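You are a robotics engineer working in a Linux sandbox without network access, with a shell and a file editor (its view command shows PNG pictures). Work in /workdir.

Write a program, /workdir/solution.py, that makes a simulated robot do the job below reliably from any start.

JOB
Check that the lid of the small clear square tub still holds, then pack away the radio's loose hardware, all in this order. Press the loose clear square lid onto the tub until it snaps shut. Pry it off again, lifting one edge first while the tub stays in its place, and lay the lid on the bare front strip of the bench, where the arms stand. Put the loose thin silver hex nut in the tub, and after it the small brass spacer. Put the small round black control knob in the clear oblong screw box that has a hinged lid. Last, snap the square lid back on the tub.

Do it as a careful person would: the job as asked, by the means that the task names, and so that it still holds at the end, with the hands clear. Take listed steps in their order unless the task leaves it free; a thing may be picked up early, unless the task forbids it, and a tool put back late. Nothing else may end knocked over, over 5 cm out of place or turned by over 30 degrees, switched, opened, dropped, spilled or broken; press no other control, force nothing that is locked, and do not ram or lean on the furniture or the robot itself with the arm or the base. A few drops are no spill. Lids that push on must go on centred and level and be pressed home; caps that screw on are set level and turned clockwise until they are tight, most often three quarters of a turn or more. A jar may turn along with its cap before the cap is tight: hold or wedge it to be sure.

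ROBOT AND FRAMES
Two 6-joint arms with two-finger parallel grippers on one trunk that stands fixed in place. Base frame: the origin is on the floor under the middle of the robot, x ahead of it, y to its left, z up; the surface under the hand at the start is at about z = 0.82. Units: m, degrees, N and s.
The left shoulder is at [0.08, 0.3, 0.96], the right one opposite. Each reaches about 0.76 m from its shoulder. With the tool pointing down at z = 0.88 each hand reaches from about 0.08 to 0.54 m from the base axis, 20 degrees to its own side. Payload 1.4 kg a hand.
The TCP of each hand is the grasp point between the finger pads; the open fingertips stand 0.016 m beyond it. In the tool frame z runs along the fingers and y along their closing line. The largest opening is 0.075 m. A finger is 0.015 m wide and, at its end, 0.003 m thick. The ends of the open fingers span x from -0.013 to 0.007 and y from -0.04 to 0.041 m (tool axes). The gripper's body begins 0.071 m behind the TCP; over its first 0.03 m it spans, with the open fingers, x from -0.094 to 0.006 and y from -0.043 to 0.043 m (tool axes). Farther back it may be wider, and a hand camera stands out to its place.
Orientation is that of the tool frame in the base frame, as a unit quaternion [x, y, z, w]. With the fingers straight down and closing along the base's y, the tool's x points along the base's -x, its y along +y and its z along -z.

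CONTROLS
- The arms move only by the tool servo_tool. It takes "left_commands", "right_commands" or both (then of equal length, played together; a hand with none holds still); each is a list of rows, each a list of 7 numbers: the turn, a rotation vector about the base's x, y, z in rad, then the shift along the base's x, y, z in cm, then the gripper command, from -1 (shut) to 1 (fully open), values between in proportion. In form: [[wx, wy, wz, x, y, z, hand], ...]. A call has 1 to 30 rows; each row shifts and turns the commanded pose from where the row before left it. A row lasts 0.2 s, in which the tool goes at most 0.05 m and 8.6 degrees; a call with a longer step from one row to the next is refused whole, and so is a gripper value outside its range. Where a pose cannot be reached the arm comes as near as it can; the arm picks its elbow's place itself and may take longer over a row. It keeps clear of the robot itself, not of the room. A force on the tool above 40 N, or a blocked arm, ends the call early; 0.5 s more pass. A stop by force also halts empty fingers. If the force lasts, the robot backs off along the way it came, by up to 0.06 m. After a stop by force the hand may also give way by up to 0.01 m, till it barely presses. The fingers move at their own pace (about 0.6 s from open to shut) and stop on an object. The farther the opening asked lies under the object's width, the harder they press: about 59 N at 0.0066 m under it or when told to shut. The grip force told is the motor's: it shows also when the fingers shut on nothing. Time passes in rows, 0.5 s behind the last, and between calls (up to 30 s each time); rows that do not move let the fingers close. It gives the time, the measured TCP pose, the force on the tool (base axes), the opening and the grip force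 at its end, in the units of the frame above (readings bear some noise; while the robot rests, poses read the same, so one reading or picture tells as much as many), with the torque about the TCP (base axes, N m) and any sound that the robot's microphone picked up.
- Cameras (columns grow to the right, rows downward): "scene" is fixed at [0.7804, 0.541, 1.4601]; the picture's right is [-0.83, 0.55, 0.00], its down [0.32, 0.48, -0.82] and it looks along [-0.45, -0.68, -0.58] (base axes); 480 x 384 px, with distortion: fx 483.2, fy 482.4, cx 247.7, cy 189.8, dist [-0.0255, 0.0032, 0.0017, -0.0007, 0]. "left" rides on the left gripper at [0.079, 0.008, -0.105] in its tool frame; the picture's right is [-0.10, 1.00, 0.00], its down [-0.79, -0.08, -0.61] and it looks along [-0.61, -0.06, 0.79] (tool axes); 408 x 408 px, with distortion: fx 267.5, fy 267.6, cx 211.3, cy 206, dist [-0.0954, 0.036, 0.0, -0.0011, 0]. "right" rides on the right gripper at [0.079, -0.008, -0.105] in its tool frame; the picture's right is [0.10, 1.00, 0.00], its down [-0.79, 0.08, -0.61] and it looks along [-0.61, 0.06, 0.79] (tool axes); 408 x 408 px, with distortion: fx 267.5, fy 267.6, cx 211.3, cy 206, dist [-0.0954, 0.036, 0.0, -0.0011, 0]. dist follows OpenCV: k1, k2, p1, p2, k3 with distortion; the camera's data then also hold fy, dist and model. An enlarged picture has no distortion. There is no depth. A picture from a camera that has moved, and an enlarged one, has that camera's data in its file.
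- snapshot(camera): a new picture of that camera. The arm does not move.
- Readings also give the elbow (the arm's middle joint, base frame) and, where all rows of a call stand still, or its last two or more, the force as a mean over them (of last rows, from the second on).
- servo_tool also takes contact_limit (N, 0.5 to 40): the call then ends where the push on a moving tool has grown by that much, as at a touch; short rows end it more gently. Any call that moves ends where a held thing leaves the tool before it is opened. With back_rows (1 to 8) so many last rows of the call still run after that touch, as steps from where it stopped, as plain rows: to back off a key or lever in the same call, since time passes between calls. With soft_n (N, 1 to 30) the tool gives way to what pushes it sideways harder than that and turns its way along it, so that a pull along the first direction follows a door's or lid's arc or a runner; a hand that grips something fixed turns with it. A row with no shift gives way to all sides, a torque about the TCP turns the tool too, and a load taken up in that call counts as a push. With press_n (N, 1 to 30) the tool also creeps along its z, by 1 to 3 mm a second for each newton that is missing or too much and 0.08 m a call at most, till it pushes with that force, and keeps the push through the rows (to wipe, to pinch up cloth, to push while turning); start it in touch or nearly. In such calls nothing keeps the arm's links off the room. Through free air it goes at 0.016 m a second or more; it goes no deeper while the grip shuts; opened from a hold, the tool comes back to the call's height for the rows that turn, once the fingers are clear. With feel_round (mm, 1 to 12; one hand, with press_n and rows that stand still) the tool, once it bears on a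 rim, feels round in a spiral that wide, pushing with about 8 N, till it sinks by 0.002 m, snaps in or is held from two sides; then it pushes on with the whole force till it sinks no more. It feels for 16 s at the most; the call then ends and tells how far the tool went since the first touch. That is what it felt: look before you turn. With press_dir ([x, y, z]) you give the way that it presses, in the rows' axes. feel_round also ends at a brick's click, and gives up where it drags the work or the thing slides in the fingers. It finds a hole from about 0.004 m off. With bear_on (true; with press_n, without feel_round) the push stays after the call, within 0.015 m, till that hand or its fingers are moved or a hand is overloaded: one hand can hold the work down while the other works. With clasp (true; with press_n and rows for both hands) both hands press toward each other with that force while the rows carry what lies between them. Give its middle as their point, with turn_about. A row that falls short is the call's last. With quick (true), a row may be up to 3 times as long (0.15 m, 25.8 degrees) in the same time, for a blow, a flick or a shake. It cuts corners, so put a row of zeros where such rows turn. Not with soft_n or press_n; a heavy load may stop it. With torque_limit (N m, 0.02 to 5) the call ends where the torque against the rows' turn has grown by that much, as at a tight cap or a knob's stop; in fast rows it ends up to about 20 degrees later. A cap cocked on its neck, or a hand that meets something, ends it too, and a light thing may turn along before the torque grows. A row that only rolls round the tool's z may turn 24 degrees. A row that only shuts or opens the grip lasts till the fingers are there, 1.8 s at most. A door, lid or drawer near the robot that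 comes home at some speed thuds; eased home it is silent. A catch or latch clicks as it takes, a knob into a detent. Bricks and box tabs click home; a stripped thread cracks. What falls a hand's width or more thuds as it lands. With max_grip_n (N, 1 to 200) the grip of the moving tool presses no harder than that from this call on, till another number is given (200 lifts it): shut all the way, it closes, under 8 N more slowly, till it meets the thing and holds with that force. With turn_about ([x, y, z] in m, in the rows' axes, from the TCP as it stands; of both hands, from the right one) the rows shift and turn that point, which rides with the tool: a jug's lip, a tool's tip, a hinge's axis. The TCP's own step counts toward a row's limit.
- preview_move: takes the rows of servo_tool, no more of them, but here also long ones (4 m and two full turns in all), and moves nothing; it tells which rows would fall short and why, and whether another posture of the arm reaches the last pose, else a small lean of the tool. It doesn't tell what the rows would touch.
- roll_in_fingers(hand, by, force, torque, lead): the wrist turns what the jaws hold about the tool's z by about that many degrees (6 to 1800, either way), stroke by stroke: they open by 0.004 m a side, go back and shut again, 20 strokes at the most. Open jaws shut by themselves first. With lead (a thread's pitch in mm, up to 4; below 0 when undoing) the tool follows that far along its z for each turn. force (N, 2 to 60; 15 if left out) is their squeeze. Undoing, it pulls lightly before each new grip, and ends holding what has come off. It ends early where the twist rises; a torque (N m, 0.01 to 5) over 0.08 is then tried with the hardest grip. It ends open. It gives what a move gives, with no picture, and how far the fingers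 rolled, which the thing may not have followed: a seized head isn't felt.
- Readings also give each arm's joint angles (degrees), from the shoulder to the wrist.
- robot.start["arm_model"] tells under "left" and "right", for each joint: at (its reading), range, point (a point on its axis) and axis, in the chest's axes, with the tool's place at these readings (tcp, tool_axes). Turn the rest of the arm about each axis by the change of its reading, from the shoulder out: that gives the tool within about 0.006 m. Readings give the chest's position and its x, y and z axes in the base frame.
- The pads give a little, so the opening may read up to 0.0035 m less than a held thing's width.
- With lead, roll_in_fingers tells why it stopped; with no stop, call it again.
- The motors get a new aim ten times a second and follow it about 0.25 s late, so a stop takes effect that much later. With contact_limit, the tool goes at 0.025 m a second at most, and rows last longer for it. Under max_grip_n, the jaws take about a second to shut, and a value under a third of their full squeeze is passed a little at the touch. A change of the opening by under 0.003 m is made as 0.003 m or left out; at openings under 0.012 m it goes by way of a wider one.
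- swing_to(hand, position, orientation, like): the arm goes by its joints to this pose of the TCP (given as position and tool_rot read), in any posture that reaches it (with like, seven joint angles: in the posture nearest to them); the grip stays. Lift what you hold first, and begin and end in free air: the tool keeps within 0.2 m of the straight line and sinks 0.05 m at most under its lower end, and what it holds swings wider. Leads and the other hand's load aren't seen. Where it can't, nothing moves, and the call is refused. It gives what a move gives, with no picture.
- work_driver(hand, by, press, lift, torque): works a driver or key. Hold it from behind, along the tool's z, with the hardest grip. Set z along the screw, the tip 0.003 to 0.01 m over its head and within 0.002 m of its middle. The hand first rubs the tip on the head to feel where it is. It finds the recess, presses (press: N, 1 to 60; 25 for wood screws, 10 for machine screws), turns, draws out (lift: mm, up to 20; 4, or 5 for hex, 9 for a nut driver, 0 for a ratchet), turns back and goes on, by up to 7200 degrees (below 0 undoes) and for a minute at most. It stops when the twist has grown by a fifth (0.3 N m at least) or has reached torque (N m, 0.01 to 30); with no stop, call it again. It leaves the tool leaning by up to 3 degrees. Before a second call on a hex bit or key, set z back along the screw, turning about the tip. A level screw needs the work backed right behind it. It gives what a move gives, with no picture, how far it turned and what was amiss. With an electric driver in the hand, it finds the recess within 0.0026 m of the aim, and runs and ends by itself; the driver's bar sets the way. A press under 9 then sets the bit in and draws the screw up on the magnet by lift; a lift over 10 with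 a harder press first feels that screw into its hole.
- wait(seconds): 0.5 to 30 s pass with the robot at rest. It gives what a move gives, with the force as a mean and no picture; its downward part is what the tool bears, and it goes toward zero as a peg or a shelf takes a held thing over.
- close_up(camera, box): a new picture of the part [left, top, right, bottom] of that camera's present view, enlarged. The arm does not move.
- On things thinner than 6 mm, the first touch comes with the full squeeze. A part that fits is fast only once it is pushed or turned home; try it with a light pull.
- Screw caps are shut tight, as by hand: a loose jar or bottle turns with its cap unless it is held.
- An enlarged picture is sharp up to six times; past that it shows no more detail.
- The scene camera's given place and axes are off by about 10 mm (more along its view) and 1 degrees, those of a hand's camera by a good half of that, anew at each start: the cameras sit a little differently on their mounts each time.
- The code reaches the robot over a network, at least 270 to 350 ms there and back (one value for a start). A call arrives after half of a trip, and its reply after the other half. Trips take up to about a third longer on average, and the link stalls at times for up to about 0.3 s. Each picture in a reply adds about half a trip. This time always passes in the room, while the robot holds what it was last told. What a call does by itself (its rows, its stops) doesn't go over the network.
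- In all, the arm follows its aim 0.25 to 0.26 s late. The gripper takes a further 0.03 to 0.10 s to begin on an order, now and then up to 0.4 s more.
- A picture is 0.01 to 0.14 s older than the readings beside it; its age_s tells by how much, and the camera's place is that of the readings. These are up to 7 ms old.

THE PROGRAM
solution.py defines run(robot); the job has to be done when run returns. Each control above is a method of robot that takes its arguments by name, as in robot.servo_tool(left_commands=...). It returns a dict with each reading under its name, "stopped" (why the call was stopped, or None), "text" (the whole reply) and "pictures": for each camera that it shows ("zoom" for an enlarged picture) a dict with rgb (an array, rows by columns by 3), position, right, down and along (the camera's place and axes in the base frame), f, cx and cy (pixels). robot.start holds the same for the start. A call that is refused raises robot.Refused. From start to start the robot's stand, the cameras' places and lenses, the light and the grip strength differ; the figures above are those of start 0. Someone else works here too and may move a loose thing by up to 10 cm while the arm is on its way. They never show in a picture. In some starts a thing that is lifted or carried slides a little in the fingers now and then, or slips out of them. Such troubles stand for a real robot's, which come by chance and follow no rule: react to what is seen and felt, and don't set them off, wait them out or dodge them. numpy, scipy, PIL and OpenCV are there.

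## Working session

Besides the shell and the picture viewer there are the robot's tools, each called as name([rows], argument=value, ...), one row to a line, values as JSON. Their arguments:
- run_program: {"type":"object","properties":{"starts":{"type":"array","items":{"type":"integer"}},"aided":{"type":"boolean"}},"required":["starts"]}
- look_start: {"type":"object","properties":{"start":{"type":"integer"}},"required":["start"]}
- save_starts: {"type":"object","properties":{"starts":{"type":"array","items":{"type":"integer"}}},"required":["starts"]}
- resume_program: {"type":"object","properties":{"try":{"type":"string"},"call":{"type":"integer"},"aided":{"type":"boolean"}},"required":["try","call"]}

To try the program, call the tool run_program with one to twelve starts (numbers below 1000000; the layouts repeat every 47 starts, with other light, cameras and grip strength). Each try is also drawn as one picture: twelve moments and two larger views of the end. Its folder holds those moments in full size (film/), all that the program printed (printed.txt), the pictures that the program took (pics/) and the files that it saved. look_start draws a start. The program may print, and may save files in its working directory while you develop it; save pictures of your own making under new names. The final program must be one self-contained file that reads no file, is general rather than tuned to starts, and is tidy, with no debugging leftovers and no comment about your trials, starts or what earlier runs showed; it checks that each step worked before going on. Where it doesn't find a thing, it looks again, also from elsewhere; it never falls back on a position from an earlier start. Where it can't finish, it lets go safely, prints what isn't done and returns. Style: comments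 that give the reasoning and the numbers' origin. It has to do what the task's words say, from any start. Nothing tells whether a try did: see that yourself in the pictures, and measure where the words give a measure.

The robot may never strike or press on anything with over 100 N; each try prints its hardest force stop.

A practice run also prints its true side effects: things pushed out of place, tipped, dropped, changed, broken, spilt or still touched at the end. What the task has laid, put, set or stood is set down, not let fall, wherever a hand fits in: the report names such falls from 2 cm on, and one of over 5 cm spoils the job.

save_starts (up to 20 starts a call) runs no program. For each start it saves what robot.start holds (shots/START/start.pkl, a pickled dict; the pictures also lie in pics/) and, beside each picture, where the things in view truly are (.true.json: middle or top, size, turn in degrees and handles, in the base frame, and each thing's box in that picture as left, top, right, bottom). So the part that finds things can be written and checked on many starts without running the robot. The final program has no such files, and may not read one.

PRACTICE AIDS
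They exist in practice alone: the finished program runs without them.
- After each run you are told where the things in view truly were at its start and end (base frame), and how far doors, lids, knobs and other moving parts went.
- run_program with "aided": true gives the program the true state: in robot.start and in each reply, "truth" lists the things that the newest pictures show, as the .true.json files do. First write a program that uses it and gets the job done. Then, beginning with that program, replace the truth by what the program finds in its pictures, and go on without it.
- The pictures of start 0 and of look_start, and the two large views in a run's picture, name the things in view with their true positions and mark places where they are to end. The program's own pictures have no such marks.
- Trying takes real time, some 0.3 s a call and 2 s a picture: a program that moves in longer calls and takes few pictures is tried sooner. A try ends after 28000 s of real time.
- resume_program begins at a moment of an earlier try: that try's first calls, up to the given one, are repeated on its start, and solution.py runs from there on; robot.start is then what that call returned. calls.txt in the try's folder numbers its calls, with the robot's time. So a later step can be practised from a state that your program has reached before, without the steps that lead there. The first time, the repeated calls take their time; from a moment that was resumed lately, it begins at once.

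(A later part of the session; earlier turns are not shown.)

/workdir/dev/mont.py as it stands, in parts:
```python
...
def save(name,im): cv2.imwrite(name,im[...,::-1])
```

View /workdir/runs/069_start775039/film.png

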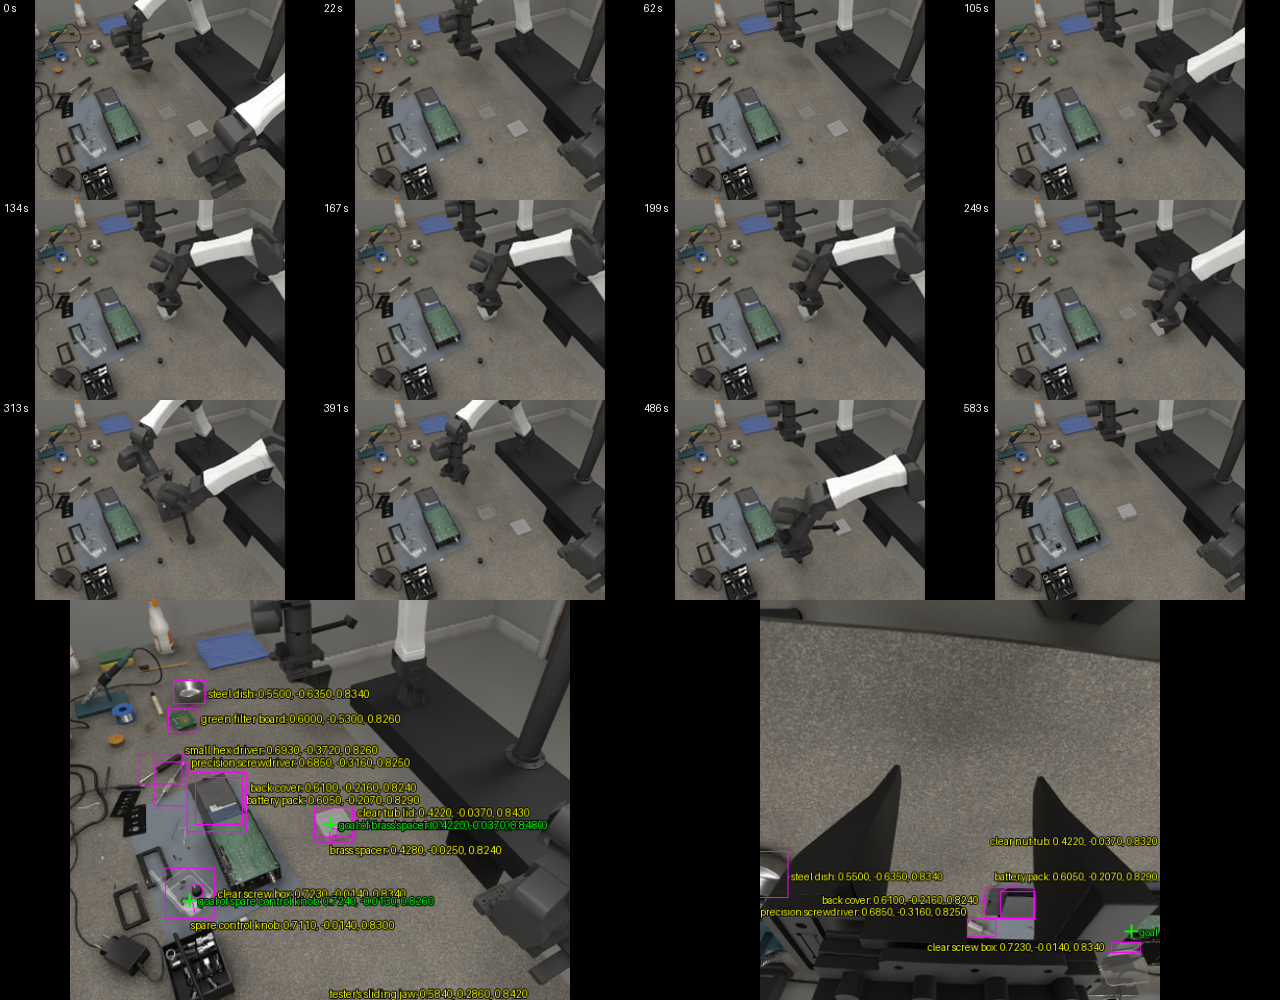

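View /workdir/runs/069_start478/film.png

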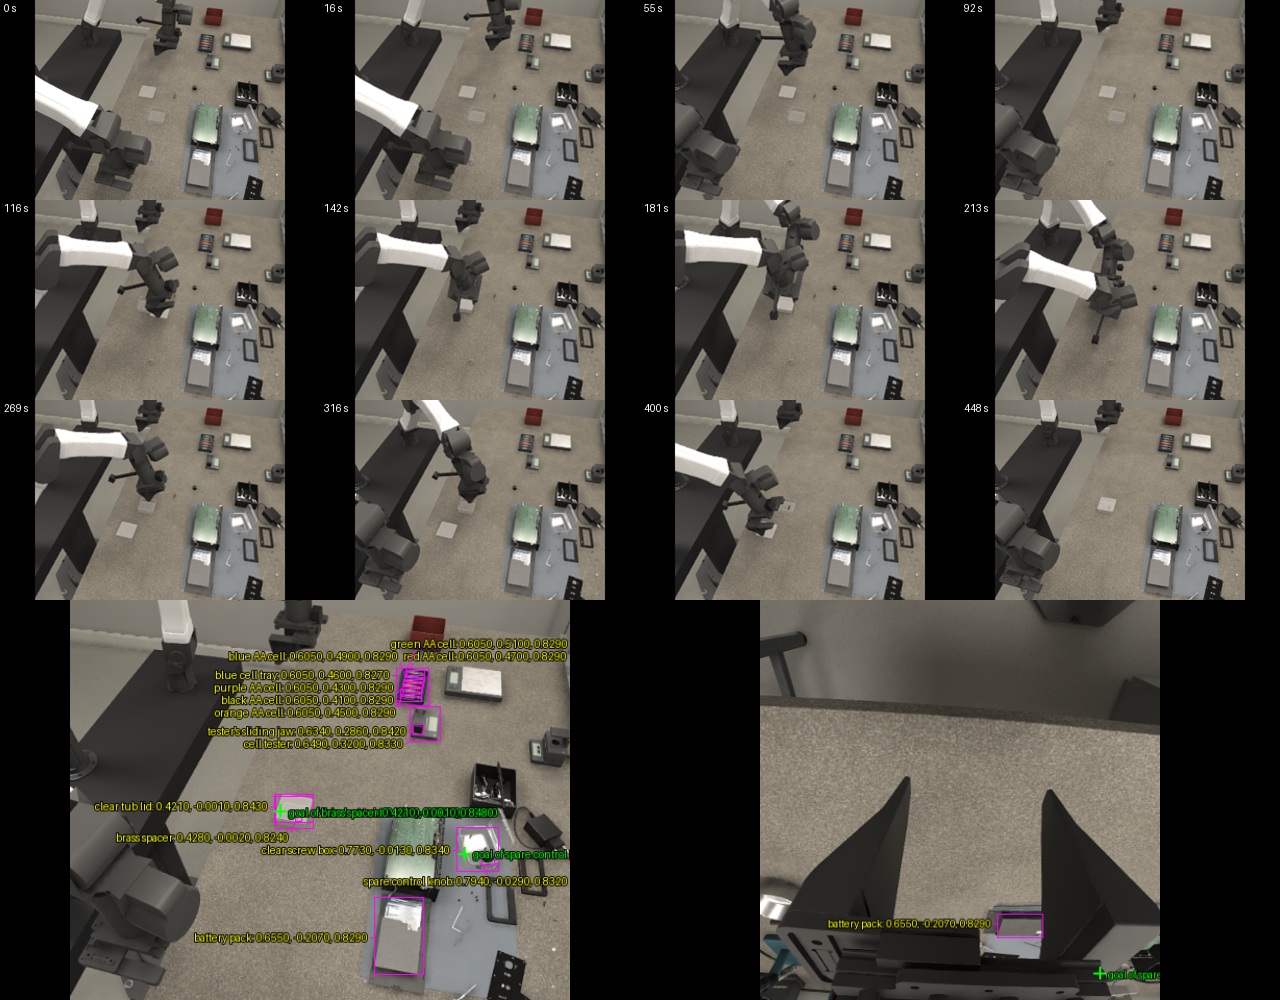

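```bash
cd /workdir; for r in 478 775039; do ls runs/069_start$r/film | tr '\n' ' '; echo; ls runs/069_start$r/pics | grep -v json | sed 's/.png//' | tr '\n' ' '; echo; done
```

```text
00_0s.png 01_16s.png 02_55s.png 03_92s.png 04_116s.png 05_142s.png 06_181s.png 07_213s.png 08_269s.png 09_316s.png 10_400s.png 11_448s.png 
000_left 000_right 000_scene 003_left 004_zoom 005_left 008_left 010_left 013_left 015_left 017_left 023_right 024_zoom 025_right 027_right 030_right 032_right 034_right 037_right 041_left 042_zoom 044_scene 045_zoom 046_zoom 048_zoom 049_zoom 054_right 055_zoom 068_right 069_zoom 071_zoom 073_zoom 076_right 077_zoom 079_right 080_zoom 108_right 109_zoom 113_left 114_zoom 116_left 118_right 119_zoom 122_right 151_left 155_zoom 160_right 161_zoom 174_right 175_zoom 182_right 183_zoom 184_right 185_zoom 190_left 191_zoom 204_left 205_zoom 213_left 214_zoom 215_left 216_zoom 220_left 221_zoom 235_zoom 244_zoom 247_right 248_zoom 258_right 259_zoom 261_right 262_zoom 284_right 285_zoom 
00_0s.png 01_22s.png 02_62s.png 03_105s.png 04_134s.png 05_167s.png 06_199s.png 07_249s.png 08_313s.png 09_391s.png 10_486s.png 11_583s.png 
000_left 000_right 000_scene 003_left 004_zoom 005_left 008_left 010_left 013_left 015_left 017_left 023_right 024_zoom 025_right 027_right 030_right 032_right 034_right 037_right 041_right 042_zoom 044_scene 045_zoom 046_zoom 048_zoom 049_zoom 053_left 054_zoom 066_left 067_zoom 069_left 070_zoom 100_left 102_zoom 104_left 105_zoom 135_left 136_zoom 138_left 139_zoom 141_left 142_zoom 167_left 176_left 177_zoom 187_left 188_zoom 190_left 191_zoom 215_left 216_zoom 219_left 220_zoom 222_left 224_right 225_zoom 227_right 264_left 269_zoom 271_zoom 274_right 275_zoom 285_right 286_zoom 294_right 295_zoom 296_right 297_zoom 301_left 302_zoom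 313_left 314_zoom 323_left 324_zoom 325_left 326_zoom 329_left 330_zoom 342_zoom 351_zoom 354_left 355_zoom 365_left 366_zoom 368_left 369_zoom 387_left 388_zoom 
```

```bash
cd /workdir/runs/069_start478 && python3 - <<'E'
from PIL import Image, ImageDraw
out=Image.new('RGB',(1280,640))
for i,n in enumerate(['045_zoom','054_right','068_right','069_zoom','071_zoom','073_zoom','076_right','155_zoom']):
    c=Image.open(f'pics/{n}.png').convert('RGB').resize((320,320)); ImageDraw.Draw(c).text((4,4),n,fill='yellow'); out.paste(c,(i%4*320,i//4*320))
out.save('/tmp/chk478.png')
E
cd /workdir && cmp solution.py /tmp/solution_068.py && cmp solution.py runs/069_start504972/solution.py && echo identical; grep -n -E "open\(|pickle|truth|import os" solution.py
```

```text
identical
```

View /tmp/chk478.png

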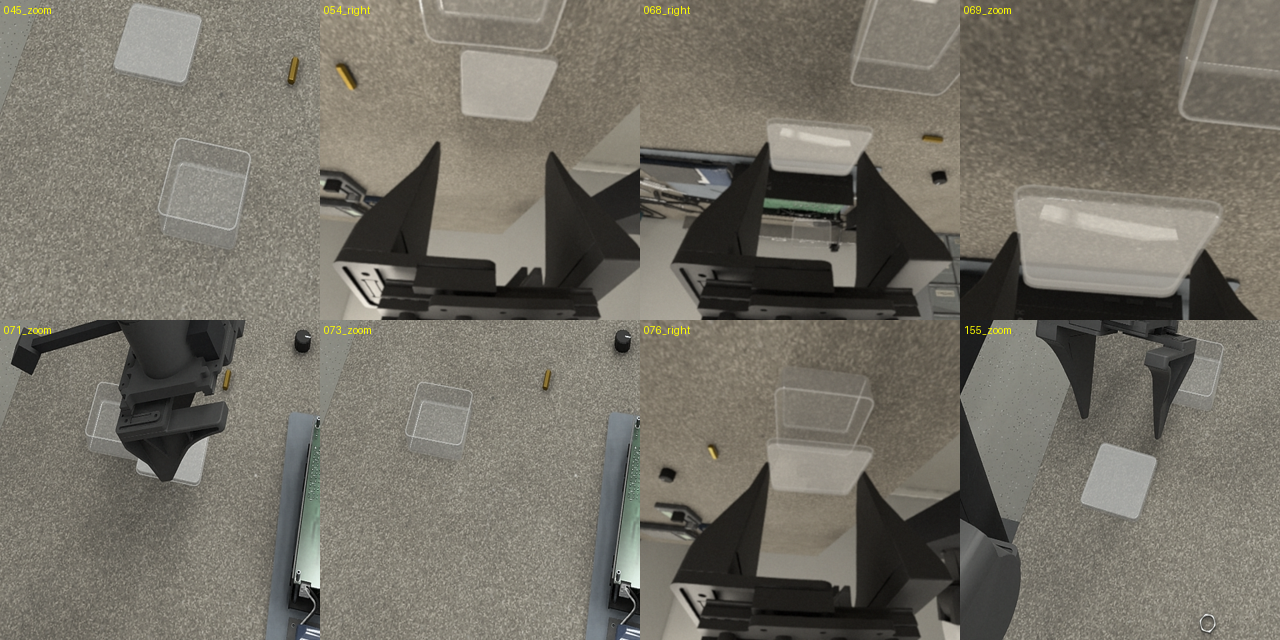

